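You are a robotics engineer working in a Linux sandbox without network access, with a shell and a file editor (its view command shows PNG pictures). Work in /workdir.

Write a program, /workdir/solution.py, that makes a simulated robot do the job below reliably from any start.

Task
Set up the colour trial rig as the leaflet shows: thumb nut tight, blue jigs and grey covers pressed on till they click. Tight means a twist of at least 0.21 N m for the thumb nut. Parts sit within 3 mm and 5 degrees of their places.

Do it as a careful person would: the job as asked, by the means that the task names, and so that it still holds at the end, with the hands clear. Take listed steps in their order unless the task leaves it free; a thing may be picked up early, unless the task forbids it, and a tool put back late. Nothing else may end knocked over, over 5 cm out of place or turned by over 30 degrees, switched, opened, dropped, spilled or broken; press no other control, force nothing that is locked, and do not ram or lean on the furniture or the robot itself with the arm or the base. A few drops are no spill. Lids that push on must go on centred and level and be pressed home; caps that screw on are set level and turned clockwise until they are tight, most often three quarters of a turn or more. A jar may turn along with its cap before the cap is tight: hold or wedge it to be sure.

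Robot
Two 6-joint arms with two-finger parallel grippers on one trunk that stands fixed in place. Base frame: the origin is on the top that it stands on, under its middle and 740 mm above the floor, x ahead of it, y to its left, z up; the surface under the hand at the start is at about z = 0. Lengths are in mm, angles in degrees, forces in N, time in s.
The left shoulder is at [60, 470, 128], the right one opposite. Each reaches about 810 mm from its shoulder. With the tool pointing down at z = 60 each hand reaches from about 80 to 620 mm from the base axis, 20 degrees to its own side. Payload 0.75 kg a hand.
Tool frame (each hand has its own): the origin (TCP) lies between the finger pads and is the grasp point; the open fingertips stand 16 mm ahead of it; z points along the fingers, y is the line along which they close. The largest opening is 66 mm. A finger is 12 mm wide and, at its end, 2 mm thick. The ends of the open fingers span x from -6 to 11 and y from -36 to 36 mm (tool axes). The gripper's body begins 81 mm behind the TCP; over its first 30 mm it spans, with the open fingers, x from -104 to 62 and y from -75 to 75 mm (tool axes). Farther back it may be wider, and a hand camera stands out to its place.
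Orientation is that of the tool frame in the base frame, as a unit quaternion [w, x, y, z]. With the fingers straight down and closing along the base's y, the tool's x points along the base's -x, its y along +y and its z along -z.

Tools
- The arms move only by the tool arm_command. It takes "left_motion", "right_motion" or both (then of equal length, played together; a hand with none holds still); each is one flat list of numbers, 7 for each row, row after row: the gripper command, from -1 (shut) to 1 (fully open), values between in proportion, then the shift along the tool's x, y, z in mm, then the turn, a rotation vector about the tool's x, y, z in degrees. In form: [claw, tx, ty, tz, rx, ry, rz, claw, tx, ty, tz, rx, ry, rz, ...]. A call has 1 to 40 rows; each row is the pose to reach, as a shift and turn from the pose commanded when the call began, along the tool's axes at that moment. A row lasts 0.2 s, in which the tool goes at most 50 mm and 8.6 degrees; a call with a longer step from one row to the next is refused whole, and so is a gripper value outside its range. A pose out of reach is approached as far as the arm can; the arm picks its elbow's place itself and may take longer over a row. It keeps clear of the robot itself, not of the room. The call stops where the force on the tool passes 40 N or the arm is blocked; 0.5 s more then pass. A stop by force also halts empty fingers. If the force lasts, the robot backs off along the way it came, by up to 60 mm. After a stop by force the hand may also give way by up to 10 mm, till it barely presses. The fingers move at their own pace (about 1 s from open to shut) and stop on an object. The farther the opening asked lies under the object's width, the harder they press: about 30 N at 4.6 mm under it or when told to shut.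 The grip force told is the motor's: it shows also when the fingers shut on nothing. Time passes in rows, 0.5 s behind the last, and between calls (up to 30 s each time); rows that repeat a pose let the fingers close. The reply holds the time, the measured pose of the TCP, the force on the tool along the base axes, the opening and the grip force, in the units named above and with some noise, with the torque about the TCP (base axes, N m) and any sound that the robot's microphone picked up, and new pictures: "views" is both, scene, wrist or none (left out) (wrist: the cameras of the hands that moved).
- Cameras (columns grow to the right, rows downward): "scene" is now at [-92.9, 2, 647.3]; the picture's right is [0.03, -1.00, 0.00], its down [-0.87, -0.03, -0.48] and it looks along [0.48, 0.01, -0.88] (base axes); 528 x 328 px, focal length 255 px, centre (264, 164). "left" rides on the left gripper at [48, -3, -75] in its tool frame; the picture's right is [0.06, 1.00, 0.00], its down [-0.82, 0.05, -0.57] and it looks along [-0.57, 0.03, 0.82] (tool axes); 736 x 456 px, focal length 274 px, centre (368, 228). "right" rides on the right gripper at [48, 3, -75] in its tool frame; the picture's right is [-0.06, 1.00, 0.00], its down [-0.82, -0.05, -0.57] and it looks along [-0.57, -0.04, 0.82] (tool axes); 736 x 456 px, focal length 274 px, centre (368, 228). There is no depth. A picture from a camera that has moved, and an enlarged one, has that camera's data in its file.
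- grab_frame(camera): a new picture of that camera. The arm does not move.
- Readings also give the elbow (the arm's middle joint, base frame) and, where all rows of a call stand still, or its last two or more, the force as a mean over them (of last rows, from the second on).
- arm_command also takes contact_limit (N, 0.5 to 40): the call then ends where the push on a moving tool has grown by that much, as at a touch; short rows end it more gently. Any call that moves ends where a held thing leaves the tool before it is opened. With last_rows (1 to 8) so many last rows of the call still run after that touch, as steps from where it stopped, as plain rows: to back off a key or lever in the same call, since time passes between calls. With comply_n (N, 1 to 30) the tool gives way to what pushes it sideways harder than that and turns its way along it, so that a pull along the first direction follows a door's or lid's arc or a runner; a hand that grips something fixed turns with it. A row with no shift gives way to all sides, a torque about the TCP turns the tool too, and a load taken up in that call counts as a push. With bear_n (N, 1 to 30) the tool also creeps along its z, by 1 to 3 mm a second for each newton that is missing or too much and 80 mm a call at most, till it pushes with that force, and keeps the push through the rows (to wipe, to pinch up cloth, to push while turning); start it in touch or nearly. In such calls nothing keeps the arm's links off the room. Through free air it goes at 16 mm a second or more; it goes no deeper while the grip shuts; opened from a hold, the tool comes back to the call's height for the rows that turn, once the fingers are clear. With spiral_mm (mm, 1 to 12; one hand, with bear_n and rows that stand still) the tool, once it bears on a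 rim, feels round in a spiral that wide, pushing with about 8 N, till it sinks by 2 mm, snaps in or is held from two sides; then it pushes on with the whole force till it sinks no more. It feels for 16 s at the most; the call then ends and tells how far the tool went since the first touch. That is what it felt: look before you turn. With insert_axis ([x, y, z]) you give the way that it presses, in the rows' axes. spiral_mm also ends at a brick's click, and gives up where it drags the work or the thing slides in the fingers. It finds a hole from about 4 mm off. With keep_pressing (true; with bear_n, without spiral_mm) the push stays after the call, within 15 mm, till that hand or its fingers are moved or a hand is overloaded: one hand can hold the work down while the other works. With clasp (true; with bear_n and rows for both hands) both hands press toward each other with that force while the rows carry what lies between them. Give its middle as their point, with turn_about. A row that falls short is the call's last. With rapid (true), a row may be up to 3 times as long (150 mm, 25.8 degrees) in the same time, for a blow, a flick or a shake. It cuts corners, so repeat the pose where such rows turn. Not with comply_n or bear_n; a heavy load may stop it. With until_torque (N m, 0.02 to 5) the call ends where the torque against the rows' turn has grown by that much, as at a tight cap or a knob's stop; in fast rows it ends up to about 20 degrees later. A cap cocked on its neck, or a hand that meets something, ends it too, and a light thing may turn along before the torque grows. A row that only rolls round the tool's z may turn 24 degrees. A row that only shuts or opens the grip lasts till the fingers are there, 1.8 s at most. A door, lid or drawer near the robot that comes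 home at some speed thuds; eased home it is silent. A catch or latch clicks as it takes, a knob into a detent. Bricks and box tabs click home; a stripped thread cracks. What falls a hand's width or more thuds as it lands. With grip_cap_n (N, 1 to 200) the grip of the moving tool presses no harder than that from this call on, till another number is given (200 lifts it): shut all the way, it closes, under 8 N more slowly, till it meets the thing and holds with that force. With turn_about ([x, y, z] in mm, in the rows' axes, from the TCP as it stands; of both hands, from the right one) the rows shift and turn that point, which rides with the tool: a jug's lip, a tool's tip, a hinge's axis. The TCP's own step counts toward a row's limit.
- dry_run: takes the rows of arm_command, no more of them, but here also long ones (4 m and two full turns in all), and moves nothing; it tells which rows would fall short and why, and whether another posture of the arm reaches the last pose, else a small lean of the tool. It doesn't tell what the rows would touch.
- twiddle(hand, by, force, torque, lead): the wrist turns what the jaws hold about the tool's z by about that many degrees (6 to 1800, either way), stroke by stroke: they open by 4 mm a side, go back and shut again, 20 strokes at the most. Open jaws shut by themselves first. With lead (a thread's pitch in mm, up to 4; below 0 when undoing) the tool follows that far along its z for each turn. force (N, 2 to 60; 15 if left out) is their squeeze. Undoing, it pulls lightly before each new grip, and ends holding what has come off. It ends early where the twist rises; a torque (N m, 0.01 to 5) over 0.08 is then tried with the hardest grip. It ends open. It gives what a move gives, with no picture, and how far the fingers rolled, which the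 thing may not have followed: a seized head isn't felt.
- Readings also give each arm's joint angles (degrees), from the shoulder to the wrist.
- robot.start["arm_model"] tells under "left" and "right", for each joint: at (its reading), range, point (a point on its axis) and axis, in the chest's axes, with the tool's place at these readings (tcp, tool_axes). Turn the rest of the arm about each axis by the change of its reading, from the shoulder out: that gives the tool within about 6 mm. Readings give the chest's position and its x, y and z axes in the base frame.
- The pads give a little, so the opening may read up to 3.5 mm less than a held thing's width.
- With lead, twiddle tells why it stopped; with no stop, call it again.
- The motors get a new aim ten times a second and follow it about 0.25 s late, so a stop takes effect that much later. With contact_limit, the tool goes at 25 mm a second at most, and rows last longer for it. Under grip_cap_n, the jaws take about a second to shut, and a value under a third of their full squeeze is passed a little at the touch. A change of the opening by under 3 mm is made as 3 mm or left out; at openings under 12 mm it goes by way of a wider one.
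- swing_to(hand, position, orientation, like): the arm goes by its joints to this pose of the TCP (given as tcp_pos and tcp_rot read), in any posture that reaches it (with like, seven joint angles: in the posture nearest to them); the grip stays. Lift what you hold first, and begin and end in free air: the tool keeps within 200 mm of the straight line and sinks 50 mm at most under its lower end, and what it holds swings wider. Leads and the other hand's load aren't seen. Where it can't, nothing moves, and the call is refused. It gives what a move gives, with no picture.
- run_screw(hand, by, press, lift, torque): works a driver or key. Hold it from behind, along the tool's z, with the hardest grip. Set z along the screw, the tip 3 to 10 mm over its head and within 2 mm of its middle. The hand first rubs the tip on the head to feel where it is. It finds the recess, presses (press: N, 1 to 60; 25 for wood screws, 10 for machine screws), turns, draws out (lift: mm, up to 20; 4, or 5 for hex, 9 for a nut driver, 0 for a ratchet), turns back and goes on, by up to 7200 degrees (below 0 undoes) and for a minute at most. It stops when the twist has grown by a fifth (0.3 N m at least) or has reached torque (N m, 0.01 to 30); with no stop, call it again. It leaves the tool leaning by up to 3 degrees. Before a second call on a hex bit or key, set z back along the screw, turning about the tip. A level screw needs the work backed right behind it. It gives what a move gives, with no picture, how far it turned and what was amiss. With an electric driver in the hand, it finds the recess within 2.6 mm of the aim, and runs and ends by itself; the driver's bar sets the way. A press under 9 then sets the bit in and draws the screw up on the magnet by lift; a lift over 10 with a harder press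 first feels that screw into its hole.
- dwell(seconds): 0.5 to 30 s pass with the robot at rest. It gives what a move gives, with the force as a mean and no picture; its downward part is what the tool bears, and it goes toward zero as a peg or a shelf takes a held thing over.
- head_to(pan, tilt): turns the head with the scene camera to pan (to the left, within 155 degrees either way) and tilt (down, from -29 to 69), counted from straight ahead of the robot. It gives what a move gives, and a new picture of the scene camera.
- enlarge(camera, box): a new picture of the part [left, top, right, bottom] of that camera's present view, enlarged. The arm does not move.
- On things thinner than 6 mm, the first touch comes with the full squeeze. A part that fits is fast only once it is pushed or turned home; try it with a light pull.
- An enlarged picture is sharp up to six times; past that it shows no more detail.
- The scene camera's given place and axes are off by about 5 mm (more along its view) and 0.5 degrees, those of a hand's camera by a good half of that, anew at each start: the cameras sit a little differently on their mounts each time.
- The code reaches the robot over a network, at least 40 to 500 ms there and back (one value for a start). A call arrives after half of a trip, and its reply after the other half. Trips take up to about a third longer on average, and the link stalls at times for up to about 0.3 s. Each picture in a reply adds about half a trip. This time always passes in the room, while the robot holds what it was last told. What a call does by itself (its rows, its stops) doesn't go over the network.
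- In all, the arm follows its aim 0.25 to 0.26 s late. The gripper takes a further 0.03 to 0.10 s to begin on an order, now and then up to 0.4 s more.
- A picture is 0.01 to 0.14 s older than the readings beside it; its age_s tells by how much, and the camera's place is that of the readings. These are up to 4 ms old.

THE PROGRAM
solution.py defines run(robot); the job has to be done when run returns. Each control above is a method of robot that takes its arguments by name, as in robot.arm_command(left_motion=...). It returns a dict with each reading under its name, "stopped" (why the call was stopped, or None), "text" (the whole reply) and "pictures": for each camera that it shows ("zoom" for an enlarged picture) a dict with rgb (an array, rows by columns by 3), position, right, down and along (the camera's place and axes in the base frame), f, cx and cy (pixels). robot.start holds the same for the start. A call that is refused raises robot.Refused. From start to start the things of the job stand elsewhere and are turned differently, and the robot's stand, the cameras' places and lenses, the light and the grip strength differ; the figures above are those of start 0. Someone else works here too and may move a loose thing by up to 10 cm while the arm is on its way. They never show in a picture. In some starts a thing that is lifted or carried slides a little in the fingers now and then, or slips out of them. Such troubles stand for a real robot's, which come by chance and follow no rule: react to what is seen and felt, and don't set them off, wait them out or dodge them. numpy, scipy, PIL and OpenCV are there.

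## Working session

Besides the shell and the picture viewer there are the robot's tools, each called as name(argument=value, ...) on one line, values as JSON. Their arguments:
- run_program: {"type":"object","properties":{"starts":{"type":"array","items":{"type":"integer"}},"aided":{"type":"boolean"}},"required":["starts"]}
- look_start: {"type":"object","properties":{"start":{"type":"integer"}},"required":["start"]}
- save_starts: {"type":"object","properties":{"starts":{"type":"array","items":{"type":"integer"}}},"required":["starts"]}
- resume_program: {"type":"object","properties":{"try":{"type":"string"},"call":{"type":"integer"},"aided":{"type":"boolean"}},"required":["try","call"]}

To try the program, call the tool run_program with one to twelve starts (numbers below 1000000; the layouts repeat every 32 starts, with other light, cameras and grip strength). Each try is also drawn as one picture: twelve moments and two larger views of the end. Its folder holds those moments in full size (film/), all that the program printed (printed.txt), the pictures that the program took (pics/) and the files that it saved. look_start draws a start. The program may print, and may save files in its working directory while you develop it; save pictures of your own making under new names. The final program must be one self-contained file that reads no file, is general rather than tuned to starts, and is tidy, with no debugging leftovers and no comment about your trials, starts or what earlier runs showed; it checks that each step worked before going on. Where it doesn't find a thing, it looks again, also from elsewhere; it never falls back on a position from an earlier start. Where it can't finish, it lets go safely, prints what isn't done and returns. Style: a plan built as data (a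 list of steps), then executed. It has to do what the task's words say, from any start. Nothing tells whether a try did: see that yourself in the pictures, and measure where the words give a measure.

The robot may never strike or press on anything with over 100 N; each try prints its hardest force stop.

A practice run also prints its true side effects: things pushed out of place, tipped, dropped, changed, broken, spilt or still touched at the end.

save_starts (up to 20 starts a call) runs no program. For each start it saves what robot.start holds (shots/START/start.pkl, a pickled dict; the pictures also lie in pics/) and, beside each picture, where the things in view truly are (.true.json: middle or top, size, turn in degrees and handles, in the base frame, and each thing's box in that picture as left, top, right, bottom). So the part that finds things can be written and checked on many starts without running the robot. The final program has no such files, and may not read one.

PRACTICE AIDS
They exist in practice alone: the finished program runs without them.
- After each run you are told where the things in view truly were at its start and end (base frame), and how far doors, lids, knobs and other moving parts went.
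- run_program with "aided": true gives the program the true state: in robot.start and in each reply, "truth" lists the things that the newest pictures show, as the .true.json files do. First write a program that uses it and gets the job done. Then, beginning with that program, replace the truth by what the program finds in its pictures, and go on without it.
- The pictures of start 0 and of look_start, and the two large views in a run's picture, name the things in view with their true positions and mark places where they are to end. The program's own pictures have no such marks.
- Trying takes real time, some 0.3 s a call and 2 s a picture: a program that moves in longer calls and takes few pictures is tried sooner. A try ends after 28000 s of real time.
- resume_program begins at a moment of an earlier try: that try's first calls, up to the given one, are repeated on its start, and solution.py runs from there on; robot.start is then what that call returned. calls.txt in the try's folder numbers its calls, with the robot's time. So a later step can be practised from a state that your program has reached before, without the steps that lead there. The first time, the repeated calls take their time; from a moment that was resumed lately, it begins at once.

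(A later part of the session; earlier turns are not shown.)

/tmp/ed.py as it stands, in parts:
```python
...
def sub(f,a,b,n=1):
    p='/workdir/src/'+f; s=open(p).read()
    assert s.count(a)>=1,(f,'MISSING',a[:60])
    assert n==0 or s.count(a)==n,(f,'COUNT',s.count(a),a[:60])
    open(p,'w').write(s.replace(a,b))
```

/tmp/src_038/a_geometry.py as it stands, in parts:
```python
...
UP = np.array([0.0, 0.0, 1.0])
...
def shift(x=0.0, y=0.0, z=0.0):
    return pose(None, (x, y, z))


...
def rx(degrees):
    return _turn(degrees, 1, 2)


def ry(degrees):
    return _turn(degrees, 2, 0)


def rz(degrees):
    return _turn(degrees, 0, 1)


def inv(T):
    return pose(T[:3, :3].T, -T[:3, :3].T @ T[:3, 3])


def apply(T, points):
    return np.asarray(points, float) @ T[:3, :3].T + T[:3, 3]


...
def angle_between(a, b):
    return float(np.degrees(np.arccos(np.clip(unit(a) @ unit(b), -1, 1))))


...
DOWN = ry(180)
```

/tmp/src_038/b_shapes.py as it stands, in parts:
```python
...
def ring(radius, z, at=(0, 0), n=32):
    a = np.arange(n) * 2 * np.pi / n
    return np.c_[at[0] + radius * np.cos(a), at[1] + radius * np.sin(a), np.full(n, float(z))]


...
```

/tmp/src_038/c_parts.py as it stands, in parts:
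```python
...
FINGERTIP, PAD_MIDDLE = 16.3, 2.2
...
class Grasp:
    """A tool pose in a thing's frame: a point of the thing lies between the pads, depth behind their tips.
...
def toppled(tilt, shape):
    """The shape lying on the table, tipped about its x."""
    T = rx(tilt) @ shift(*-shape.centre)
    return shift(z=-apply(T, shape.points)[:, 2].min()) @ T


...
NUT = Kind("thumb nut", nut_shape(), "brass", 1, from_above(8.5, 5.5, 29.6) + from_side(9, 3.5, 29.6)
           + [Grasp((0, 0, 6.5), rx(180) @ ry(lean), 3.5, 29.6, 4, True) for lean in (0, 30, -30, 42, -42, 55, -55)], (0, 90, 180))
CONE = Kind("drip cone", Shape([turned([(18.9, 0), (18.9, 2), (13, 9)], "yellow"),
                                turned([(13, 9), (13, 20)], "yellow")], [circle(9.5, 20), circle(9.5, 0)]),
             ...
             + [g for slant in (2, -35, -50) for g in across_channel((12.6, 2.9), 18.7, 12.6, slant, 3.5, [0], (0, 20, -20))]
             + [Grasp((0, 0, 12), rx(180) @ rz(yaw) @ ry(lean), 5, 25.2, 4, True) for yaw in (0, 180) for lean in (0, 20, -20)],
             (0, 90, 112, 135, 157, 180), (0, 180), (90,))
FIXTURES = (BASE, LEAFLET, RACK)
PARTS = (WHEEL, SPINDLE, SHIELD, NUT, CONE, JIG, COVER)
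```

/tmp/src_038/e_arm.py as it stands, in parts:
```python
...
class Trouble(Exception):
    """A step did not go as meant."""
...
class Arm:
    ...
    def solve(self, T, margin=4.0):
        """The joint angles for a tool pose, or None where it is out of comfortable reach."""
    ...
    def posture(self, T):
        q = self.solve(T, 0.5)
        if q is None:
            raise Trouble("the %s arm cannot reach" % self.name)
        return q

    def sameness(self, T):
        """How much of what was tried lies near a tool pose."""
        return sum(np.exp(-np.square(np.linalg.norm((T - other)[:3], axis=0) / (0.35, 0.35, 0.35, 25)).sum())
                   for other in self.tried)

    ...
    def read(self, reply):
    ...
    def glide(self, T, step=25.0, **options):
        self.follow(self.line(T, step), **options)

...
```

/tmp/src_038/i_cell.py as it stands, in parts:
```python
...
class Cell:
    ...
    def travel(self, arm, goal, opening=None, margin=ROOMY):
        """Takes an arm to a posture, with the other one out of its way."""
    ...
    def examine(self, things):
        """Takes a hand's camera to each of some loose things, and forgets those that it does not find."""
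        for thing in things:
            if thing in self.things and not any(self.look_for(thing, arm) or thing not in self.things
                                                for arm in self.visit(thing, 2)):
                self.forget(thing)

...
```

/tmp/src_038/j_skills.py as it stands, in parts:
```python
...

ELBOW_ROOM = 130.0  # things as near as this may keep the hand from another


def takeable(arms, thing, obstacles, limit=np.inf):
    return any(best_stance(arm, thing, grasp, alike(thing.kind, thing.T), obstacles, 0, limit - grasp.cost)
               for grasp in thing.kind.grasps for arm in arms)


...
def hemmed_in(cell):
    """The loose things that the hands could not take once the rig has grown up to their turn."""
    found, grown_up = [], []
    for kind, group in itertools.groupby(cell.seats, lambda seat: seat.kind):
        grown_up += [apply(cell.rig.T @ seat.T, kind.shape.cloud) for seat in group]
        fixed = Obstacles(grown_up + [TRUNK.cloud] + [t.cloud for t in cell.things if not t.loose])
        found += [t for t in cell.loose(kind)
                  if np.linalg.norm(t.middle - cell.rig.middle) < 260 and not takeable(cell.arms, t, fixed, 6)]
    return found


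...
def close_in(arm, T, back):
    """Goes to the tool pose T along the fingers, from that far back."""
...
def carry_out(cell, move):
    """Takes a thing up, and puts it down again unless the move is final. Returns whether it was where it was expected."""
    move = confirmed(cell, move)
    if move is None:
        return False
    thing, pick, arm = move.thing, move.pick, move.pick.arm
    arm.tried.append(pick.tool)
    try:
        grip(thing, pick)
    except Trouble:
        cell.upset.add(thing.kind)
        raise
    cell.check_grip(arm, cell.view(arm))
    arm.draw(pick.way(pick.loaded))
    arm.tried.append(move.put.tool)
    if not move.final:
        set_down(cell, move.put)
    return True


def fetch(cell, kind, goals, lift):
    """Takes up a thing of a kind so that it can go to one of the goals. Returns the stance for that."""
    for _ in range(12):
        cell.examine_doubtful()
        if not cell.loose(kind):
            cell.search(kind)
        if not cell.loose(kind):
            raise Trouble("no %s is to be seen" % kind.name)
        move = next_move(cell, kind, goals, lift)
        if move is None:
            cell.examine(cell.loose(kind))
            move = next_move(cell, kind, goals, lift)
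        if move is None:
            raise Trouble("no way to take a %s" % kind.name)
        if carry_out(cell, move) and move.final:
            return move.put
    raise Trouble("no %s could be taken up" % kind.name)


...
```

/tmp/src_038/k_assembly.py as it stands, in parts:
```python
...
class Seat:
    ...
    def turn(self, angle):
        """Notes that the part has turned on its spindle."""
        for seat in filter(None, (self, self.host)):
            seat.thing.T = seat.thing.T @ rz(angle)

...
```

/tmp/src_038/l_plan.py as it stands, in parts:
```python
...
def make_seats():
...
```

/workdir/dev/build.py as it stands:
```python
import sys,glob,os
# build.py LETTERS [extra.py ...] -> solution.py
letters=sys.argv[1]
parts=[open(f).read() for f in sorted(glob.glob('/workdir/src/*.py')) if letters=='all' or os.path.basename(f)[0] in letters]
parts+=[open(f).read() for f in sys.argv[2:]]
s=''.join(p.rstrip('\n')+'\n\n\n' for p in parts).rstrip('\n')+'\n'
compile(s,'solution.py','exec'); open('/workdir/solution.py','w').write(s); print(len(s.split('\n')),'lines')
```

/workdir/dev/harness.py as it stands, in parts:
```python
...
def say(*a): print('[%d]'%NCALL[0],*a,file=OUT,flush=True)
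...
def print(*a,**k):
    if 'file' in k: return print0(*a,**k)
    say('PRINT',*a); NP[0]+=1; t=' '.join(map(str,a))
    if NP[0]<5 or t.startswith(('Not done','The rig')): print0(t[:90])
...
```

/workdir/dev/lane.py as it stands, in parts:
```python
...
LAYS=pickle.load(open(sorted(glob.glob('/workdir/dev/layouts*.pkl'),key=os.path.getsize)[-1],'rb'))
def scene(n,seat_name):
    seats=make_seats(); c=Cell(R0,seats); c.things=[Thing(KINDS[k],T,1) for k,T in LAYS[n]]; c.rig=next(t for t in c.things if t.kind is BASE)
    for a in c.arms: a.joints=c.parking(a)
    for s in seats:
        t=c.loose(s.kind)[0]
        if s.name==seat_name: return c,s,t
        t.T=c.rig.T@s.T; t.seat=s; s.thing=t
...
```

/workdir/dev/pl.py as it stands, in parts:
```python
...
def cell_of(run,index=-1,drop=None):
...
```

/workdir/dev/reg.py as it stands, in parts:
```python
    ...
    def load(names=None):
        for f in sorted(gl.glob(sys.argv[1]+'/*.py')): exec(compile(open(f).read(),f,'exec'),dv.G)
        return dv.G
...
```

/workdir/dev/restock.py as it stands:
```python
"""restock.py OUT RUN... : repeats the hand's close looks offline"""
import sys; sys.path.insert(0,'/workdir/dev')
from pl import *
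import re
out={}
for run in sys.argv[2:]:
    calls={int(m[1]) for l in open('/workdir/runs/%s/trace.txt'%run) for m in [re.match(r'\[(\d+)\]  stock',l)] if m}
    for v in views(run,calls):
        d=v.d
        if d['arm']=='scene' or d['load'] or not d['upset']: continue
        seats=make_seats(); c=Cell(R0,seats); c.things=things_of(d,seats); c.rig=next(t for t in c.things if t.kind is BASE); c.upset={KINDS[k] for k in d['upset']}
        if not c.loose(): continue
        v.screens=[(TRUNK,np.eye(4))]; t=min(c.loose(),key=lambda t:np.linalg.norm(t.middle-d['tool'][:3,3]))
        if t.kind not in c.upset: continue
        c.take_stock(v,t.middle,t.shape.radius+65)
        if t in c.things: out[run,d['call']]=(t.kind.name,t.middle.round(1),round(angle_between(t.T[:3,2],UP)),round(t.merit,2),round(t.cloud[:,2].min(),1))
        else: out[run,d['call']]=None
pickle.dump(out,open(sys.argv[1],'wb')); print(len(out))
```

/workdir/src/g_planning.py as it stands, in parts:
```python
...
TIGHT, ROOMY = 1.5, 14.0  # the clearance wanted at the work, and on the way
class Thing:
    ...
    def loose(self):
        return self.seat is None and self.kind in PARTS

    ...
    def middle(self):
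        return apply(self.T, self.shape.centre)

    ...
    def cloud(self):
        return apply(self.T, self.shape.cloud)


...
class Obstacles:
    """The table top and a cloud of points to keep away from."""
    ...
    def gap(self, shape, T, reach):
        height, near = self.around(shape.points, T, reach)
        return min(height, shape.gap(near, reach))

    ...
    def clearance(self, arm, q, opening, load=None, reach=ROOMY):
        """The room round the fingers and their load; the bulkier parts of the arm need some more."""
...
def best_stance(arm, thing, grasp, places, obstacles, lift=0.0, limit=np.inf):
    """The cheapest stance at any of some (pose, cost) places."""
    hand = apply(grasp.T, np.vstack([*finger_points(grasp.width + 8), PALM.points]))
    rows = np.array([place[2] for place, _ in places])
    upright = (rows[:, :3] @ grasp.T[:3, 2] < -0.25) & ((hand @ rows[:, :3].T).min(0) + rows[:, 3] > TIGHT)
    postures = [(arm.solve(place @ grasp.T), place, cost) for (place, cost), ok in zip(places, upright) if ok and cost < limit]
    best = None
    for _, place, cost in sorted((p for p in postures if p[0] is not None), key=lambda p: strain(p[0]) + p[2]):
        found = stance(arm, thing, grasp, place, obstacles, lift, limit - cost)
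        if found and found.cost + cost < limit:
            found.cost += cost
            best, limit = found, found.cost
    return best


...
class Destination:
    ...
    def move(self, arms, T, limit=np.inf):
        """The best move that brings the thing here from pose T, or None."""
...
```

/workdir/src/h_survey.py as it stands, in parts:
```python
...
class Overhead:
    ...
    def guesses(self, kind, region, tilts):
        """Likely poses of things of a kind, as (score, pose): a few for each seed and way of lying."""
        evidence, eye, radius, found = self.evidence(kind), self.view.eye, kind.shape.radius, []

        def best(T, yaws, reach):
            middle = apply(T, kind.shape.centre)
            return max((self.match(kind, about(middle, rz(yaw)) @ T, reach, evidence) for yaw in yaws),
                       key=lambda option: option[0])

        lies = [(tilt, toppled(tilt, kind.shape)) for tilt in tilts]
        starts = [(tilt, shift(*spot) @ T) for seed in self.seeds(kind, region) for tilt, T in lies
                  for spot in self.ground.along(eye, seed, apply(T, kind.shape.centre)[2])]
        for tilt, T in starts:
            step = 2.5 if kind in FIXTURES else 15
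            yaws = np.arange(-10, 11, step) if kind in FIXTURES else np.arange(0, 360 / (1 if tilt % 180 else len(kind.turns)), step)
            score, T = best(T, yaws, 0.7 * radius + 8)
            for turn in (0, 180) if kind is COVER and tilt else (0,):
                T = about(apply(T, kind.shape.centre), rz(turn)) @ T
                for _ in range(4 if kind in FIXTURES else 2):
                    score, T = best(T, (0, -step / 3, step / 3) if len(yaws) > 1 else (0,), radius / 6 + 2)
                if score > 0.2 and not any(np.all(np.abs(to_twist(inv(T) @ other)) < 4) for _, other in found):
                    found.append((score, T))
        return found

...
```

```bash
cd /workdir && python3 - <<'E'
import sys; sys.path.insert(0,'/tmp')
from ed import sub
sub('j_skills.py','''    """The loose things that the hands could not take once the rig has grown up to their turn."""''','''    """The loose things that the hands could not take, or only just, once the rig has grown up to their turn."""''')
sub('j_skills.py','''        found += [t for t in cell.loose(kind)
                  if np.linalg.norm(t.middle - cell.rig.middle) < 260 and not takeable(cell.arms, t, fixed, 6)]
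''','''        found += [t for t in cell.loose(kind) if np.linalg.norm(t.middle - cell.rig.middle) < 260 and not all(
            takeable(cell.arms, Thing(kind, shift(*aside) @ t.T), fixed, 6) for aside in ring(7, 0, n=4))]
''')
sub('j_skills.py','''def fetch(cell, kind, goals, lift):''','''def shoves(cell, thing):
    """Ways to push a thing along the ground with the fingertips, to where it can be taken: (cost, arm, tool poses)."""
    obstacles, itself, points = cell.obstacles(thing), Obstacles([thing.cloud]), thing.cloud - thing.middle
    for length, way in itertools.product((35, 70, 110), ring(1, 0, n=12)):
        track = [shift(*way * distance, ) @ shift(z=2) @ thing.T for distance in range(5, length + 1, 5)]
        if (any(obstacles.gap(thing.shape, T, 1) < 0 for T in track)
                or not takeable(cell.arms, Thing(thing.kind, shift(z=-2) @ track[-1]), obstacles, 6)):
            continue
        rear = np.min(points @ way, where=np.abs(points @ np.cross(way, UP)) < 15, initial=0)
        tip = np.r_[(thing.middle + (rear - 14) * way)[:2], thing.cloud[:, 2].min() + 6]
        for arm, azimuth, tilt, roll in itertools.product(cell.arms, range(0, 360, 45), (10, 25, 40), range(0, 360, 45)):
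            T = shift(*tip) @ rz(azimuth) @ ry(tilt) @ rz(roll) @ DOWN @ shift(z=-FINGERTIP)
            down = [T @ shift(z=-back) for back in range(100, 0, -20)]
            along = [shift(*way * distance) @ T for distance in np.linspace(0, length + 8, 6)]
            poses = down + along + [along[-1] @ shift(z=-back) for back in (30, 60, 100)]
            postures = list(itertools.takewhile(
                lambda q: q is not None and obstacles.clearance(arm, q, NARROW, reach=3) >= TIGHT, map(arm.solve, poses)))
            if (len(postures) == len(poses) and np.abs(np.diff(postures, axis=0)).max() < 25
                    and all(itself.clearance(arm, q, NARROW, reach=3) >= TIGHT for q in postures[:len(down) + 1])):
                yield length / 40 + max(map(strain, postures)) + 3 * arm.sameness(T), arm, (poses[0], T, along[-1], poses[-1])


def shove(cell, kind):
    """Pushes a thing of a kind, which no grasp reaches, into the open."""
    for thing in cell.loose(kind):
        if takeable(cell.arms, thing, cell.obstacles(thing)):
            continue
        _, arm, poses = min(shoves(cell, thing), key=lambda option: option[0], default=(0, None, None))
        if arm:
            hover, first, last, clear = poses
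            arm.tried.append(first)
            cell.travel(arm, arm.posture(hover), NARROW)
            close_in(arm, first, 100)
            cell.upset.add(kind)
            arm.glide(last, 5, free=False)
            thing.T = last @ inv(first) @ thing.T
            arm.glide(clear, 12)
            cell.examine([thing])
            return
    raise Trouble("no way to take a %s" % kind.name)


def fetch(cell, kind, goals, lift):''')
sub('j_skills.py','''        if move is None:
            raise Trouble("no way to take a %s" % kind.name)
        if carry_out(cell, move) and move.final:''','''        if move is None:
            shove(cell, kind)
        elif carry_out(cell, move) and move.final:''')
sub('j_skills.py','''ELBOW_ROOM = 130.0  # things as near as this may keep the hand from another
''','''ELBOW_ROOM = 130.0  # things as near as this may keep the hand from another
NARROW = 12.0  # the opening of fingers that push
''')
sub('j_skills.py','shift(*way * distance, ) @ shift(z=2) @ thing.T','shift(*way * distance + 2 * UP) @ thing.T')
E
cat > dev/lane3.py <<'E'
import sys; sys.path.insert(0,'/workdir/dev')
from lane import *
rng=np.random.default_rng(int(os.environ.get('SEED',0))); N=int(os.environ.get('N',80))
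for name in sys.argv[1:]:
    kind=next(k for k in PARTS if name in k.name); names=[s.name for s in make_seats() if s.kind is kind]
    for i in range(N):
        n=list(LAYS)[rng.integers(len(LAYS))]; c,s,t=scene(n,names[-1]); O=c.obstacles(t); tilt=kind.usual[rng.integers(len(kind.usual))]
        while True:
            a=np.radians(rng.uniform(-180,180)); r=rng.uniform(90,190); p=c.rig.middle*(1,1,0)+(r*np.cos(a),r*np.sin(a),0); T=shift(*p)@rz(rng.uniform(0,360))@toppled(tilt,kind.shape)
            if kind.shape.gap(apply(inv(T),O.points),9)>8: break
        t.T=T
        if not takeable(c.arms,t,O):
            t0=time.process_time(); S=list(shoves(c,t)); b=min(S,key=lambda o:o[0],default=None)
            print(kind.name,n,(p-c.rig.middle)[:2].round(),len(S),b and (round(b[0],1),b[1].name,(b[2][2]-b[2][1])[:2,3].round(),b[2][1][:3,2].round(2)),'%.0fs'%(time.process_time()-t0),flush=True)
E
python3 dev/lane3.py jig cover
python3 - <<'E'
import sys; sys.path.insert(0,'/workdir/dev')
from lane import *
for n in LAYS:
    c,s,t=scene(n,'drive wheel'); t0=time.process_time(); print(n,[(t.kind.name.split()[-1],tuple((t.middle-c.rig.middle)[:2].round().astype(int).tolist())) for t in hemmed_in(c)],'%.1fs'%(time.process_time()-t0))
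c=cell_of('038_start85',1); print([(t.kind.name,t.middle.round()) for t in hemmed_in(c)])
E
```

```text
trial jig 5 [153.  35.] 2 (np.float64(4.3), 'left', array([ 0., 78.]), array([-0.  , -0.42, -0.91])) 1s
trial jig 3 [149.   8.] 0 None 3s
primed cover 21 [-116.  -69.] 71 (np.float64(1.1), 'right', array([  0., -43.]), array([ 0.17,  0.  , -0.98])) 18s
primed cover 11 [153.   3.] 6 (np.float64(1.9), 'left', array([  0., -43.]), array([-0.  , -0.42, -0.91])) 3s
primed cover 1 [114. -80.] 7 (np.float64(2.6), 'right', array([68., 39.]), array([ 0.  ,  0.42, -0.91])) 5s
primed cover 8 [150.  43.] 1 (np.float64(5.0), 'left', array([  0., -78.]), array([-0.  , -0.64, -0.77])) 3s
primed cover 21 [122.  41.] 0 None 6s
primed cover 13 [  23. -129.] 23 (np.float64(2.3), 'right', array([-68., -39.]), array([-0.3 ,  0.3 , -0.91])) 7s
0 [('jig', (164, 68))] 4.5s
1 [] 1.2s
2 [('jig', (79, -162))] 1.1s
3 [] 0.8s
4 [('jig', (177, -187))] 1.2s
5 [] 1.4s
6 [] 1.0s
7 [('jig', (101, -207)), ('cover', (131, -59))] 1.4s
8 [('jig', (-36, -23))] 1.8s
9 [] 2.3s
10 [] 2.4s
11 [('cover', (143, 34))] 0.9s
13 [] 0.8s
14 [('jig', (38, -69))] 1.1s
16 [] 1.4s
17 [] 1.1s
21 [('jig', (134, 15))] 1.0s
[('thumb nut', array([308.,  31.,  11.])), ('trial jig', array([469., -65.,   9.]))]
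```

```bash
cd /workdir && sed -i 's/itertools.product(cell.arms, range(0, 360, 45), (10, 25, 40), range(0, 360, 45))/itertools.product(cell.arms, range(0, 360, 30), (12, 24, 36), range(0, 360, 30))/' src/j_skills.py && python3 dev/lane3.py jig cover; cat /tmp/rs1.log
```

```text
trial jig 5 [153.  35.] 6 (np.float64(3.7), 'left', array([ 0., 78.]), array([-0.  , -0.59, -0.81])) 3s
trial jig 3 [149.   8.] 2 (np.float64(4.0), 'left', array([ 0., 78.]), array([-0.  , -0.41, -0.91])) 4s
primed cover 21 [-116.  -69.] 255 (np.float64(1.1), 'left', array([  0., -43.]), array([ 0.2 , -0.35, -0.91])) 44s
primed cover 11 [153.   3.] 15 (np.float64(1.8), 'left', array([  0., -43.]), array([ 0.  , -0.41, -0.91])) 6s
primed cover 1 [114. -80.] 16 (np.float64(2.3), 'right', array([68., 39.]), array([ 0.  ,  0.41, -0.91])) 11s
primed cover 8 [150.  43.] 3 (np.float64(5.0), 'left', array([  0., -78.]), array([-0.  , -0.59, -0.81])) 7s
primed cover 21 [122.  41.] 0 None 11s
primed cover 13 [  23. -129.] 63 (np.float64(2.2), 'right', array([-68., -39.]), array([-0.35,  0.2 , -0.91])) 20s
```

```bash
cd /workdir && cat > dev/x_shove.py <<'E'
hemmed_in=lambda cell: []
shove0=shove; put_on0=put_on; takeable0=takeable; SHOVED=set()
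def shove(cell,kind):
    say('SHOVE',kind.name,[t.middle.round() for t in cell.loose(kind)]); shove0(cell,kind); say('SHOVED',[(t.middle.round(),round(angle_between(t.T[:3,2],UP))) for t in cell.loose(kind)])
def put_on(cell,seat):
    global takeable
    if seat.name in ('near right cone','near right cover','near right spindle','far right cover') and seat.name not in SHOVED:
        SHOVED.add(seat.name); cell.examine(cell.loose(seat.kind)[:1])
        takeable=lambda arms,thing,obstacles,limit=np.inf: limit<np.inf and takeable0(arms,thing,obstacles,limit)
        try: shove(cell,seat.kind)
        finally: takeable=takeable0
    put_on0(cell,seat)
E
sleep 420; cat /tmp/rs1.log; python3 - <<'E'
import pickle,numpy as np
a,b=(pickle.load(open('/tmp/rs%d.pkl'%k,'rb')) for k in (0,1))
for k in a:
    x,y=a[k],b.get(k)
    if (x is None)!=(y is None) or x and (np.linalg.norm(x[1]-y[1])>1.5 or abs(x[2]-y[2])>3 or abs(x[3]-y[3])>0.05): print(k,x and x[0].split()[-1],x and (x[1].tolist(),x[2],float(x[3]),float(x[4])),'->',y and (y[1].tolist(),y[2],float(y[3]),float(y[4])))
E
```

```text
Traceback (most recent call last):
  File "<stdin>", line 2, in <module>
  File "<stdin>", line 2, in <genexpr>
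FileNotFoundError: [Errno 2] No such file or directory: '/tmp/rs1.pkl'
```

```bash
cd /workdir && while pgrep -f restock.py >/dev/null; do sleep 5; done; cat /tmp/rs1.log; cat > dev/rsdiff.py <<'E'
import pickle,numpy as np,sys
a,b=(pickle.load(open('/tmp/rs%s.pkl'%k,'rb')) for k in sys.argv[1:3])
for k in a:
    x,y=a[k],b.get(k)
    if (x is None)!=(y is None) or x and (np.linalg.norm(x[1]-y[1])>1.5 or abs(x[2]-y[2])>3 or abs(x[3]-y[3])>0.05): print(k,x and x[0].split()[-1],x and (x[1].tolist(),x[2],float(x[3]),float(x[4])),'->',y and (y[1].tolist(),y[2],float(y[3]),float(y[4])))
E
python3 dev/rsdiff.py 0 1
```

```text
380
('037_start70', 84) wheel ([295.1, 99.4, 10.7], 0, 0.8799999952316284, -1.5) -> ([294.8, 98.3, 12.2], 0, 0.8600000143051147, -0.0)
('038_start73', 983) cover ([150.0, 27.3, 21.2], 99, 0.77, 7.0) -> ([149.7, 26.9, 12.6], 90, 0.8500000238418579, 0.0)
('038_start73', 1022) cover ([150.0, 24.7, 20.9], 99, 0.76, 5.9) -> ([149.7, 24.3, 12.6], 90, 0.8199999928474426, 0.0)
('038_start73', 1080) cover ([150.6, 29.3, 21.4], 99, 0.76, 7.3) -> ([150.2, 29.6, 12.6], 90, 0.8500000238418579, 0.0)
('038_start73', 1086) cover ([149.6, 27.7, 20.8], 100, 0.75, 5.9) -> ([149.2, 27.8, 12.6], 90, 0.800000011920929, 0.0)
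```

```bash
cd /workdir && python3 dev/build.py all dev/harness.py dev/x_shove.py
```

```text
2610 lines
```

run_program(starts=[85,105,99], aided=true)

```text
start 85: the program ran to its end; ended at 2293 s after 942 calls; force stops 0; side effects: none; picture: runs/039_start85/film.png
truly, at the start (base frame, mm): drive wheel middle [146.0, -74.0, 12.0], turned 178.0 degrees; spray shield middle [425.0, 183.0, 10.0], turned -79.0 degrees; wheel spindle middle [145.0, 352.0, 41.0], turned -33.0 degrees; drip cone middle [600.0, 196.0, 10.0], turned 131.0 degrees; wheel spindle middle [279.0, 226.0, 41.0], turned 132.0 degrees; drip cone middle [593.0, -386.0, 10.0], turned 145.0 degrees; wheel spindle middle [277.0, 306.0, 41.0], turned 103.0 degrees; drip cone middle [270.0, -461.0, 10.0], turned -169.0 degrees; wheel spindle middle [148.0, 92.0, 41.0], turned -102.0 degrees; drip cone middle [346.0, -367.0, 10.0], turned -91.0 degrees; thumb nut middle [310.0, 34.0, 8.0], turned -31.0 degrees; trial jig middle [217.0, -171.0, 8.0], turned -100.0 degrees; primed cover middle [89.0, -297.0, 12.0], turned 175.0 degrees; trial jig middle [184.0, -332.0, 8.0], turned -112.0 degrees; primed cover middle [403.0, -501.0, 12.0], turned 4.0 degrees; trial jig middle [440.0, -202.0, 12.0], turned -43.0 degrees
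truly, at the end (base frame, mm): spray shield middle [339.0, -80.0, 65.0], turned -90.0 degrees; wheel spindle middle [295.0, -123.0, 71.0], turned 143.0 degrees; drip cone middle [296.0, -122.0, 68.0], turned 117.0 degrees; wheel spindle middle [296.0, -38.0, 71.0], turned 119.0 degrees; drip cone middle [381.0, -122.0, 68.0], turned -65.0 degrees; wheel spindle middle [380.0, -123.0, 71.0], turned 26.0 degrees; drip cone middle [381.0, -38.0, 68.0], turned -124.0 degrees; wheel spindle middle [381.0, -37.0, 71.0], turned -130.0 degrees; drip cone middle [296.0, -38.0, 68.0], turned -48.0 degrees; thumb nut middle [338.0, -80.0, 82.0], turned 5.0 degrees; trial jig middle [381.0, -37.0, 130.0], turned -89.0 degrees; primed cover middle [381.0, -37.0, 168.0], turned 91.0 degrees; trial jig middle [296.0, -38.0, 130.0], turned -90.0 degrees; primed cover middle [380.0, -123.0, 168.0], turned 89.0 degrees; trial jig middle [380.0, -123.0, 130.0], turned -92.0 degrees; primed cover middle [296.0, -38.0, 168.0], turned 90.0 degrees
Could not put on the near left cover: the primed cover was missed.
The rig is set up.

start 105: the program ran to its end; ended at 1997 s after 989 calls; force stops 0; side effects: none; picture: runs/039_start105/film.png
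truly, at the start (base frame, mm): drive wheel middle [160.0, 32.0, 12.0], turned -39.0 degrees; spray shield middle [434.0, 219.0, 10.0], turned -84.0 degrees; wheel spindle middle [297.0, 174.0, 41.0], turned -95.0 degrees; drip cone middle [595.0, -246.0, 10.0], turned 130.0 degrees; wheel spindle middle [145.0, 142.0, 41.0], turned -172.0 degrees; drip cone middle [489.0, -88.0, 10.0], turned -174.0 degrees; wheel spindle middle [293.0, 253.0, 41.0], turned -46.0 degrees; drip cone middle [458.0, 41.0, 10.0], turned 167.0 degrees; wheel spindle middle [638.0, 317.0, 41.0], turned 124.0 degrees; drip cone middle [174.0, -160.0, 10.0], turned 170.0 degrees; thumb nut middle [215.0, 141.0, 8.0], turned 53.0 degrees; trial jig middle [450.0, -378.0, 8.0], turned 89.0 degrees; primed cover middle [277.0, -118.0, 12.0], turned 126.0 degrees; trial jig middle [469.0, -242.0, 18.0], turned 76.0 degrees; primed cover middle [323.0, -300.0, 12.0], turned -80.0 degrees; trial jig middle [328.0, -131.0, 10.0], turned 131.0 degrees
truly, at the end (base frame, mm): spray shield middle [337.0, 20.0, 65.0], turned -180.0 degrees; wheel spindle middle [380.0, -23.0, 71.0], turned -107.0 degrees; drip cone middle [295.0, 63.0, 68.0], turned -159.0 degrees; drip cone middle [296.0, -22.0, 68.0], turned -142.0 degrees; thumb nut middle [338.0, 20.0, 82.0], turned 72.0 degrees; trial jig middle [380.0, 63.0, 130.0], turned -91.0 degrees; primed cover middle [296.0, -23.0, 168.0], turned -91.0 degrees; trial jig middle [380.0, -23.0, 130.0], turned -91.0 degrees; primed cover middle [380.0, -23.0, 168.0], turned -90.0 degrees; trial jig middle [296.0, -23.0, 130.0], turned -90.0 degrees; primed cover middle [380.0, 63.0, 168.0], turned 89.0 degrees; trial jig middle [295.0, 63.0, 130.0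], turned -90.0 degrees; primed cover middle [295.0, 63.0, 168.0], turned -89.0 degrees; side plate middle [277.0, 505.0, 22.0], turned -90.0 degrees; white bonnet middle [113.0, -615.0, 30.0], turned 90.0 degrees; side plate middle [323.0, 505.0, 22.0], turned -90.0 degrees
Could not put on the near right spindle: the left arm stopped: stopped in row 6 (left hand
Could not put on the near right spindle: the left arm stopped: stopped in row 6 (left hand
Could not put on the spray shield: the left arm stopped: stopped in row 5 (left hand): the
The rig is set up.

start 99: the program ran to its end; ended at 2030 s after 937 calls; force stops 0; side effects: none; picture: runs/039_start99/film.png
truly, at the start (base frame, mm): drive wheel middle [149.0, 48.0, 12.0], turned -6.0 degrees; spray shield middle [433.0, 231.0, 10.0], turned -84.0 degrees; wheel spindle middle [254.0, 278.0, 41.0], turned 25.0 degrees; drip cone middle [238.0, 177.0, 10.0], turned 5.0 degrees; wheel spindle middle [336.0, 374.0, 41.0], turned 82.0 degrees; drip cone middle [465.0, -67.0, 10.0], turned -171.0 degrees; wheel spindle middle [546.0, 421.0, 41.0], turned -58.0 degrees; drip cone middle [473.0, 17.0, 10.0], turned 76.0 degrees; wheel spindle middle [462.0, 425.0, 41.0], turned 68.0 degrees; drip cone middle [152.0, -56.0, 10.0], turned -60.0 degrees; thumb nut middle [60.0, 85.0, 8.0], turned -102.0 degrees; trial jig middle [507.0, -311.0, 14.0], turned 69.0 degrees; primed cover middle [306.0, -137.0, 12.0], turned -98.0 degrees; trial jig middle [475.0, -147.0, 18.0], turned -82.0 degrees; primed cover middle [247.0, -477.0, 12.0], turned 71.0 degrees; trial jig middle [444.0, -363.0, 13.0], turned -37.0 degrees
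truly, at the end (base frame, mm): spray shield middle [339.0, 21.0, 65.0], turned -90.0 degrees; drip cone middle [380.0, -22.0, 68.0], turned -125.0 degrees; drip cone middle [296.0, -22.0, 68.0], turned 35.0 degrees; wheel spindle middle [380.0, -23.0, 71.0], turned -19.0 degrees; drip cone middle [295.0, 62.0, 68.0], turned -45.0 degrees; thumb nut middle [338.0, 20.0, 82.0], turned -124.0 degrees; trial jig middle [296.0, 62.0, 130.0], turned -90.0 degrees; primed cover middle [380.0, -23.0, 168.0], turned -90.0 degrees; trial jig middle [295.0, -22.0, 130.0], turned -91.0 degrees; primed cover middle [295.0, -22.0, 168.0], turned 89.0 degrees; trial jig middle [381.0, 63.0, 130.0], turned -90.0 degrees; primed cover middle [381.0, 63.0, 168.0], turned 91.0 degrees; trial jig middle [380.0, -23.0, 130.0], turned -90.0 degrees; primed cover middle [296.0, 62.0, 168.0], turned -90.0 degrees; side plate middle [277.0, 505.0, 22.0], turned -90.0 degrees; white bonnet middle [113.0, -615.0, 30.0], turned 90.0 degrees
Could not put on the drive wheel: the drive wheel was missed.
Could not put on the near left cover: the primed cover was missed.
The rig is set up.
```

```bash
cd /workdir; grep -h -E "SHOVE|PRINT" runs/039_start85/trace.txt runs/039_start105/trace.txt runs/039_start99/trace.txt | cut -c1-190
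```

```text
[147] SHOVE wheel spindle [array([148., 350.,  41.])]
[157] SHOVED [(array([169., 384.,  41.]), 0)]
[360] SHOVE drip cone [array([601., 193.,  10.])]
[368] SHOVED [(array([569., 211.,  10.]), 0)]
[701] PRINT Could not put on the near left cover: the primed cover was missed.
[772] SHOVE primed cover [array([ 505., -507.,   13.]), array([ 407., -503.,   13.])]
[780] SHOVED [(array([ 407., -503.,   13.]), 90), (array([ 512., -539.,   13.]), 90)]
[845] SHOVE primed cover [array([ 512., -539.,   13.])]
[853] SHOVED [(array([ 516., -569.,   13.]), 90)]
[942] PRINT The rig is set up.
[147] SHOVE wheel spindle [array([637., 321.,  41.])]
[158] SHOVED [(array([667., 330.,  41.]), 0)]
[166] PRINT Could not put on the near right spindle: the left arm stopped: stopped in row 6 (left hand): the held thing left the tool; the commanded pose is now the measured one.
[198] PRINT Could not put on the near right spindle: the left arm stopped: stopped in row 6 (left hand): the held thing left the tool; the commanded pose is now the measured one.
[243] PRINT Could not put on the spray shield: the left arm stopped: stopped in row 5 (left hand): the held thing left the tool; the commanded pose is now the measured one.
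[447] SHOVE drip cone [array([458.,  45.,  10.])]
[456] SHOVED [(array([453.,  14.,  10.]), 0)]
[840] SHOVE primed cover [array([ 278., -114.,   13.]), array([ 324., -297.,   13.])]
[848] SHOVED [(array([ 324., -297.,   13.]), 90), (array([ 251., -123.,   13.]), 91)]
[900] SHOVE primed cover [array([ 251., -123.,   13.])]
[908] SHOVED [(array([249., -98.,  14.]), 89)]
[989] PRINT The rig is set up.
[59] PRINT Could not put on the drive wheel: the drive wheel was missed.
[173] SHOVE wheel spindle [array([253., 280.,  41.])]
[181] SHOVED [(array([221., 298.,  41.]), 0)]
[387] SHOVE drip cone [array([473.,  21.,  10.])]
[397] SHOVED [(array([459.,  -6.,  10.]), 0)]
[701] PRINT Could not put on the near left cover: the primed cover was missed.
[789] SHOVE primed cover [array([ 306., -134.,   13.]), array([ 253., -475.,   13.])]
[799] SHOVED [(array([ 253., -475.,   13.]), 90), (array([ 331., -132.,   14.]), 112)]
[884] SHOVE primed cover [array([ 253., -475.,   13.])]
[892] SHOVED [(array([ 222., -472.,   13.]), 90)]
[937] PRINT The rig is set up.
```

```bash
cd /workdir && for r in 85 99; do grep -E "^\[(69[0-9]|70[0-2]|71[89]|720)\]" runs/039_start$r/trace.txt | cut -c1-210; echo; done; grep -E "^\[(66[0-9]|68[5-9])\]" runs/038_start81/trace.txt | cut -c1-210
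```

```text
[690]   open 0.0 -> 23.6  33N moved [-0.   0.2 -0.6]
[691]    !! arm_command None {'heard': 'snap'} 
[691]   r n=1 to [382.  -38.7 180.6] err [ 0.1 -0.  -1.1] 0.1deg F [ 4.  5. 11.] Mz 0.01 w 23.6 (0, 0, -4)
[692]   r n=1 to [382.1 -38.7 179.5] err [ 0.2  0.2 -0. ] 0.1deg F [4. 6. 2.] Mz 0.00 w 23.6 
[693]   open 39.2 -> 39.5  0N moved [ 0.3 -0.2 -0. ]
[694]   r n=8 to [383.7 -48.9 238.6] err [-1.4  0.8 -1.1] 0.4deg F [-9. -9. -6.] Mz -0.03 w 39.5 
[694] STEP turn_round far left cover cpu 174
[695]  drift [ 0.53 -0.02  0.26 -0.04 -0.12 -0.19]
[695]  sight far left cover 0.96 n=163  (381.9 -37.5 148.0 | tilt 1.4 yaw -87.8) moved [-0.6  0.9 -2.2]
[695] INSPECT far left cover h -0.8 yaw -87.6 [([381.0, -37.0, 168.0], 91.0, 0)]
[695] STEP put_on near left cover cpu 174
[695] MOVE 1.6s primed cover [ 318. -300.   13.] right to (150.0 -126.3 4.7 | tilt 22.0 yaw 0.0) cost 9.0 grasp 8 open 40.58320137979413 40.58320137979413 [ 14. -17. 144.  38.  39.  13.] [ 79.  35.  83.  -7. 10
[695] CARRY primed cover right grasp 8 (324.9 -286.1 12.6 | tilt 90.0 yaw -26.4) to (150.0 -126.3 4.7 | tilt 22.0 yaw 0.0)
[696]   r n=25 to [ 303.4 -334.2   78.8] err [ 0.7 -0.1  1.2] 0.4deg F [-0. -1.  3.] Mz 0.15 w 39.5 
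[697]  stock 1.9s cover 0.91 [ 317 -300   13] t90 d1.3
[698]   r n=3 to [ 304.9 -329.1   68.3] err [ 0.5 -0.4 -0.2] 0.2deg F [ 0. -0.  3.] Mz 0.09 w 39.5 
[699]   r n=5 to [ 312.4 -313.7   39. ] err [-0.3 -0.8  0.3] 0.3deg F [-0. -1.  3.] Mz 0.13 w 39.5 
[700]   r n=5 to [ 315.5 -307.3   26.9] err [0.8 0.7 0.8] 0.2deg F [-3. -2.  2.] Mz 0.08 w 39.5 
[701]   open 0.0 -> 26.2  33N moved [2.5 1.7 3.4]
[701] TROUBLE the primed cover was missed @ [('put_on', 2199), ('fetch', 2032), ('carry_out', 1964), ('grip', 1902)]
[701] PRINT Could not put on the near left cover: the primed cover was missed.
[718]  stock 8.6s cover 0.81 [ 503 -500   13] t90 d0.1; cover 0.81 [ 321 -290   13] t90 d10.8; cover 0.77 [ 406 -495   13] t90 d0.1
[718] STEP put_on near left cover cpu 187
[718] MOVE 1.4s primed cover [ 321. -290.   13.] right to (150.0 -126.3 4.7 | tilt 22.0 yaw 0.0) cost 11.3 grasp 8 open 40.58320137979413 40.58320137979413 [ 16. -15. 142.  38.  38.  13.] [ 79.  35.  83.  -7. 1
[718] CARRY primed cover right grasp 8 (328.1 -276.2 12.6 | tilt 90.0 yaw -24.9) to (150.0 -126.3 4.7 | tilt 22.0 yaw 0.0)
[719]   r n=16 to [ 308.  -324.9   78.8] err [-0.   1.4  0.5] 0.1deg F [ 1. -1.  4.] Mz 0.16 w 40.7 
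[720]  stock 1.6s cover 0.89 [ 320 -296   13] t90 d5.8

[690]    !! arm_command None {'heard': 'snap'} 
[690]   l n=1 to [379.2  63.4 183.3] err [ 0.2  0.8 -1.2] 0.5deg F [-2.  2.  4.] Mz -0.01 w 23.5 (0, 0, -4)
[691]   l n=1 to [379.4  64.2 182.1] err [-0.2  0.1  0.7] 0.1deg F [-4.  5.  0.] Mz 0.00 w 23.5 
[692]   open 39.2 -> 39.6  0N moved [ 0.5 -0.7  0.3]
[693]   l n=7 to [379.8  74.2 242.2] err [ 0.3 -0.2 -1.2] 0.2deg F [-6.  8. -6.] Mz 0.04 w 39.6 
[693] STEP turn_round far left cover cpu 253
[694]  drift [ 0.03 -0.14  1.41  0.05 -0.14 -0.04]
[694]  sight far left cover 0.96 n=167  (379.1 62.6 147.9 | tilt 1.6 yaw -88.7) moved [-0.9 -2.1 -4. ]
[694] INSPECT far left cover h -0.7 yaw -88.7 []
[694] STEP put_on near left cover cpu 253
[694] MOVE 1.3s primed cover [ 461. -451.   13.] right to (335.1 -265.1 4.7 | tilt 22.0 yaw -60.0) cost 8.6 grasp 9 open 40.58320137979413 40.58320137979413 [ 23.  14. 107. -33.  65.  19.] [ 35.  32.  88.   3. 
[694] CARRY primed cover right grasp 9 (466.6 -465.5 12.6 | tilt 90.0 yaw -160.3) to (335.1 -265.1 4.7 | tilt 22.0 yaw -60.0)
[695]   l n=22 to [200. 520. 300.] err [-1.  -0.1 -0.3] 0.2deg F [3. 1. 3.] Mz -0.01 w 39.6 
[696]   r n=18 to [ 450.9 -415.2   78.8] err [ 1.3 -1.  -0.4] 0.1deg F [-0. -1.  2.] Mz -0.07 w 39.6 
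[697]  stock 1.4s cover 0.88 [ 461 -450   13] t91 d0.8
[698]   r n=3 to [ 452.3 -419.4   68.1] err [-0.3  0.5 -0.3] 0.2deg F [1. 1. 1.] Mz -0.08 w 39.6 
[699]   r n=5 to [ 458.1 -435.9   38.9] err [ 0.3 -0.4  0.4] 0.3deg F [-0.  1.  2.] Mz -0.12 w 39.6 
[700]   r n=5 to [ 460.4 -442.6   26.9] err [ 0.1  0.6 -0. ] 0.4deg F [ 1. -1.  2.] Mz -0.11 w 39.6 
[701]   open 0.0 -> 26.4  33N moved [ 1.1 -0.3  3. ]
[701] TROUBLE the primed cover was missed @ [('put_on', 2199), ('fetch', 2032), ('carry_out', 1964), ('grip', 1902)]
[701] PRINT Could not put on the near left cover: the primed cover was missed.
[718]  stock 6.0s cover 0.85 [ 304 -131   16] t98 d4.2; cover 0.83 [ 252 -470   13] t90 d0.0; cover 0.74 [ 461 -450   13] t91 d0.0
[718] STEP put_on near left cover cpu 262
[718] MOVE 1.3s primed cover [ 304. -131.   16.] right to (275.9 -168.0 4.7 | tilt 22.0 yaw -90.0) cost 7.8 grasp 9 open 40.58320137979413 40.58320137979413 [ 77.   7. 121. -49.  50.  24.] [ 41.  30.  91.  24. 
[718] CARRY primed cover right grasp 9 (319.8 -132.5 18.3 | tilt 97.5 yaw -93.2) to (275.9 -168.0 4.7 | tilt 22.0 yaw -90.0)
[719]   r n=25 to [ 258.7 -133.6   76.8] err [1.1 0.5 2.9] 0.4deg F [-1.  0.  2.] Mz -0.10 w 40.8 
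[720]  stock 1.4s cover 0.87 [ 305 -135   13] t90 d5.3
[720] MOVE 1.3s primed cover [ 305. -135.   13.] right to (150.0 -142.1 4.7 | tilt 22.0 yaw 0.0) cost 9.6 grasp 8 open 40.58320137979413 40.58320137979413 [  73.   11.  112.  -36.   57. -170.] [79. 31. 89. -7. 
[720] CARRY primed cover right grasp 8 (321.0 -137.1 12.6 | tilt 90.1 yaw -97.5) to (150.0 -142.1 4.7 | tilt 22.0 yaw 0.0)

[660]   l n=23 to [200. 520. 300.] err [-1.3 -0.7  0.6] 0.6deg F [ 3. -0.  3.] Mz 0.02 w 39.5 
[661]   r n=33 to [ 566.6 -359.8   78.8] err [ 0.  -0.1  0.3] 0.5deg F [2. 0. 2.] Mz 0.08 w 39.5 
[662]  stock 2.1s cover 0.83 [ 567 -323   13] t91 d1.0
[663]   r n=3 to [ 568.  -355.7   68.1] err [ 0.8 -0.1 -0.7] 0.4deg F [-8.  0.  0.] Mz 0.00 w 39.5 
[664]   r n=5 to [ 566.4 -338.    39.1] err [-0.6 -0.3  0.2] 0.3deg F [ 1. -0.  2.] Mz 0.14 w 39.5 
[665]   r n=5 to [ 565.7 -330.7   27.2] err [-0.5  1.1  0.9] 0.3deg F [ 2. -0.  2.] Mz 0.06 w 39.5 
[666]   r n=1 to [ 565.7 -330.7   27.2] err [-0.5  0.5 -1.8] 0.4deg F [-8. -1.  1.] Mz -0.03 w 39.5 
[667]   r n=1 to [ 565.7 -330.7   27.2] err [-0.6  0.1  3. ] 0.2deg F [11.  0. -3.] Mz 0.04 w 39.5 
[668]   r n=1 to [ 565.7 -330.7   27.2] err [ 0.5 -0.9 -1. ] 0.3deg F [-10.  -0.   1.] Mz -0.03 w 39.5 
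[669]   open 0.0 -> 25.2  34N moved [1.3 0.7 4.3]
[669] TROUBLE the primed cover was missed @ [('put_on', 2147), ('fetch', 1980), ('carry_out', 1954), ('grip', 1892)]
[669] PRINT Could not put on the far right cover: the primed cover was missed.
[686]  stock 5.4s cover 0.90 [ 567 -323   13] t91 d0.0; cover 0.87 [138 -99  13] t90 d0.2
[686] STEP put_on far right cover cpu 109
[686] MOVE 1.5s primed cover [ 567. -323.   13.] right to (295.9 -189.1 4.7 | tilt 22.0 yaw -90.0) cost 13.3 grasp 9 open 40.58320137979413 40.58320137979413 [  0.  38.  68.  32.  79. 169.] [ 38.  31.  90.  22.
[686] CARRY primed cover right grasp 9 (566.1 -307.6 13.5 | tilt 91.5 yaw 4.0) to (295.9 -189.1 4.7 | tilt 22.0 yaw -90.0)
[687]   r n=33 to [ 568.6 -361.9   78.3] err [ 0.2  1.  -0.2] 0.5deg F [ 2. -0.  3.] Mz 0.09 w 40.6 
[688]  stock 2.4s cover 0.81 [ 569 -319   13] t96 d4.7
[688] MOVE 61.6s primed cover [138. -99.  13.] right to (116.4 -121.2 12.6 | tilt 90.0 yaw 60.0) cost 12.2 grasp 70 open 42.83010872535323 42.83010872535323 [  79.   10.  105.   -2.   66. -141.] [ 77.   9. 117.
[688] CARRY primed cover right grasp 70 (147.8 -110.5 12.6 | tilt 89.9 yaw -139.1) to (116.4 -121.2 12.6 | tilt 90.0 yaw 60.0)
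```

```bash
cd /workdir && python3 - <<'E'
import sys; sys.path.insert(0,'/tmp')
s=open('/workdir/src/j_skills.py').read()
a=s.index('def shoves('); b=s.index('def shove(cell')
new='''def pushing(cell, thing, tip, way):
    """The ways in which a hand can set its fingertips down at a point and push along a way: (cost, arm, tool poses)."""
    obstacles, itself = cell.obstacles(thing), Obstacles([thing.cloud])
    for arm, azimuth, tilt, roll in itertools.product(cell.arms, range(0, 360, 30), (12, 24, 36), range(0, 360, 30)):
        T = shift(*tip) @ rz(azimuth) @ ry(tilt) @ rz(roll) @ DOWN @ shift(z=-FINGERTIP)
        down = [T @ shift(z=-back) for back in range(100, -1, -20)]
        along = [shift(*(way * share)) @ T for share in np.linspace(0.2, 1, 5)]
        poses = down + along + [along[-1] @ shift(z=-back) for back in (30, 60, 100)]
        postures = list(itertools.takewhile(
            lambda q: q is not None and obstacles.clearance(arm, q, NARROW, reach=3) >= TIGHT, map(arm.solve, poses)))
        if (len(postures) == len(poses) and np.abs(np.diff(postures, axis=0)).max() < 25
                and all(itself.clearance(arm, q, NARROW, reach=3) >= TIGHT for q in postures[:len(down)])):
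            yield max(map(strain, postures)) + 3 * arm.sameness(T), arm, (poses[0], T, along[-1], poses[-1])


def best_push(cell, thing):
    """The best of the shortest pushes that take a thing along the ground to where it can be gripped. None if there is none."""
    obstacles, points = cell.obstacles(thing), thing.cloud - thing.middle
    for length in (35, 70, 110):
        options = []
        for way in ring(1, 0, n=12):
            there = Thing(thing.kind, shift(*(way * length)) @ thing.T)
            track = (shift(*(way * distance + 2 * UP)) @ thing.T for distance in range(5, length + 1, 5))
            if (60 < there.middle[0] < 620 and all(obstacles.gap(thing.shape, T, 1) >= 0 for T in track)
                    and takeable(cell.arms, there, obstacles, 6)):
                rear = np.min(points @ way, where=np.abs(points @ np.cross(way, UP)) < 15, initial=0)
                tip = np.r_[(thing.middle + (rear - 14) * way)[:2], thing.cloud[:, 2].min() + 6]
                options += pushing(cell, thing, tip, way * (length + 8))
        if options:
            return min(options, key=lambda option: option[0])
    return None


'''
s=s[:a]+new+s[b:]
a=s.index('def shove(cell'); b=s.index('def fetch(')
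new='''def shove(cell, kind):
    """Pushes a thing of a kind, which no grasp reaches, into the open."""
    for thing in cell.loose(kind):
        push = not takeable(cell.arms, thing, cell.obstacles(thing)) and best_push(cell, thing)
        if push:
            _, arm, (hover, first, last, clear) = push
            arm.tried.append(first)
            cell.travel(arm, arm.posture(hover), NARROW)
            close_in(arm, first, 100)
            cell.upset.add(kind)
            arm.glide(last, 5, free=False)
            thing.T = last @ inv(first) @ thing.T
            arm.glide(clear, 12)
            cell.examine([thing])
            return
    raise Trouble("no way to take a %s" % kind.name)


'''
s=s[:a]+new+s[b:]
open('/workdir/src/j_skills.py','w').write(s)
E
sed -i 's/S=list(shoves(c,t)); b=min(S,key=lambda o:o\[0\],default=None)/b=best_push(c,t); S=[]/' dev/lane3.py; python3 dev/lane3.py jig cover; awk '{ if (length($0)>126) print FILENAME": "FNR": "length($0) }' src/*.py; cat src/a_geometry.py | head -40
```

```text
trial jig 5 [153.  35.] 0 (np.float64(1.9), 'left', array([ 0., 78.]), array([-0.  , -0.59, -0.81])) 1s
trial jig 3 [149.   8.] 0 (np.float64(2.2), 'left', array([ 0., 78.]), array([-0.  , -0.41, -0.91])) 3s
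primed cover 21 [-116.  -69.] 0 (np.float64(0.2), 'left', array([  0., -43.]), array([ 0.2 , -0.35, -0.91])) 22s
primed cover 11 [153.   3.] 0 (np.float64(1.0), 'left', array([  0., -43.]), array([ 0.  , -0.41, -0.91])) 3s
primed cover 1 [114. -80.] 0 (np.float64(0.5), 'right', array([68., 39.]), array([ 0.  ,  0.41, -0.91])) 10s
primed cover 8 [150.  43.] 0 (np.float64(3.3), 'left', array([  0., -78.]), array([-0.  , -0.59, -0.81])) 5s
primed cover 21 [122.  41.] 0 None 13s
primed cover 13 [  23. -129.] 0 (np.float64(0.5), 'right', array([-68., -39.]), array([-0.35,  0.2 , -0.91])) 10s
src/c_parts.py: 166: 131
src/c_parts.py: 184: 128
src/g_planning.py: 206: 127
src/h_survey.py: 191: 133
src/j_skills.py: 177: 127
import collections
import contextlib
import functools
import itertools

import cv2
import numpy as np
from scipy import ndimage
from scipy.optimize import least_squares
from scipy.spatial import ConvexHull, cKDTree
from scipy.spatial.transform import Rotation

# --------------------------------------------------------------------------
# Rigid transforms (4 x 4, mm and degrees)
# --------------------------------------------------------------------------

UP = np.array([0.0, 0.0, 1.0])


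def pose(R=None, p=(0, 0, 0)):
    T = np.eye(4)
    if R is not None:
        T[:3, :3] = R
    T[:3, 3] = p
    return T


def shift(x=0.0, y=0.0, z=0.0):
    return pose(None, (x, y, z))


def _turn(degrees, i, j):
    c, s = np.cos(np.radians(degrees)), np.sin(np.radians(degrees))
    T = np.eye(4)
    T[i, i], T[i, j], T[j, i], T[j, j] = c, -s, s, c
    return T


def rx(degrees):
    return _turn(degrees, 1, 2)
```

```bash
cd /workdir && python3 - <<'E'
import sys; sys.path.insert(0,'/tmp')
from ed import sub
sub('c_parts.py','''for lean in (0, 30, -30, 42, -42, 55, -55)], (0, 90, 180))''','''for lean in (0, 30, -30, 42, -42, 55, -55)],
           (0, 90, 180))''')
sub('c_parts.py','''             + [Grasp((0, 0, 12), rx(180) @ rz(yaw) @ ry(lean), 5, 25.2, 4, True) for yaw in (0, 180) for lean in (0, 20, -20)],''','''             + [Grasp((0, 0, 12), rx(180) @ rz(yaw) @ ry(lean), 5, 25.2, 4, True)
                for yaw in (0, 180) for lean in (0, 20, -20)],''')
sub('g_planning.py','''    postures = [(arm.solve(place @ grasp.T), place, cost) for (place, cost), ok in zip(places, upright) if ok and cost < limit]''','''    postures = [(arm.solve(place @ grasp.T), place, cost)
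                for (place, cost), ok in zip(places, upright) if ok and cost < limit]''')
sub('h_survey.py','''            step = 2.5 if kind in FIXTURES else 15
            yaws = np.arange(-10, 11, step) if kind in FIXTURES else np.arange(0, 360 / (1 if tilt % 180 else len(kind.turns)), step)
''','''            step, period = 2.5 if kind in FIXTURES else 15, 360 / (1 if tilt % 180 else len(kind.turns))
            yaws = np.arange(-10, 11, step) if kind in FIXTURES else np.arange(0, period, step)
''')
sub('j_skills.py','''    """The best of the shortest pushes that take a thing along the ground to where it can be gripped. None if there is none."""''','''    """The best of the shortest pushes that take a thing along the ground to where it can be gripped, or None."""''')
E
python3 dev/build.py all dev/harness.py && rm -rf /tmp/src_040 && cp -r src /tmp/src_040 && du -sh runs && df -h /workdir | tail -1
```

```text
2608 lines
15G	runs
/dev/vda        252G   16G   66G  20% /
```

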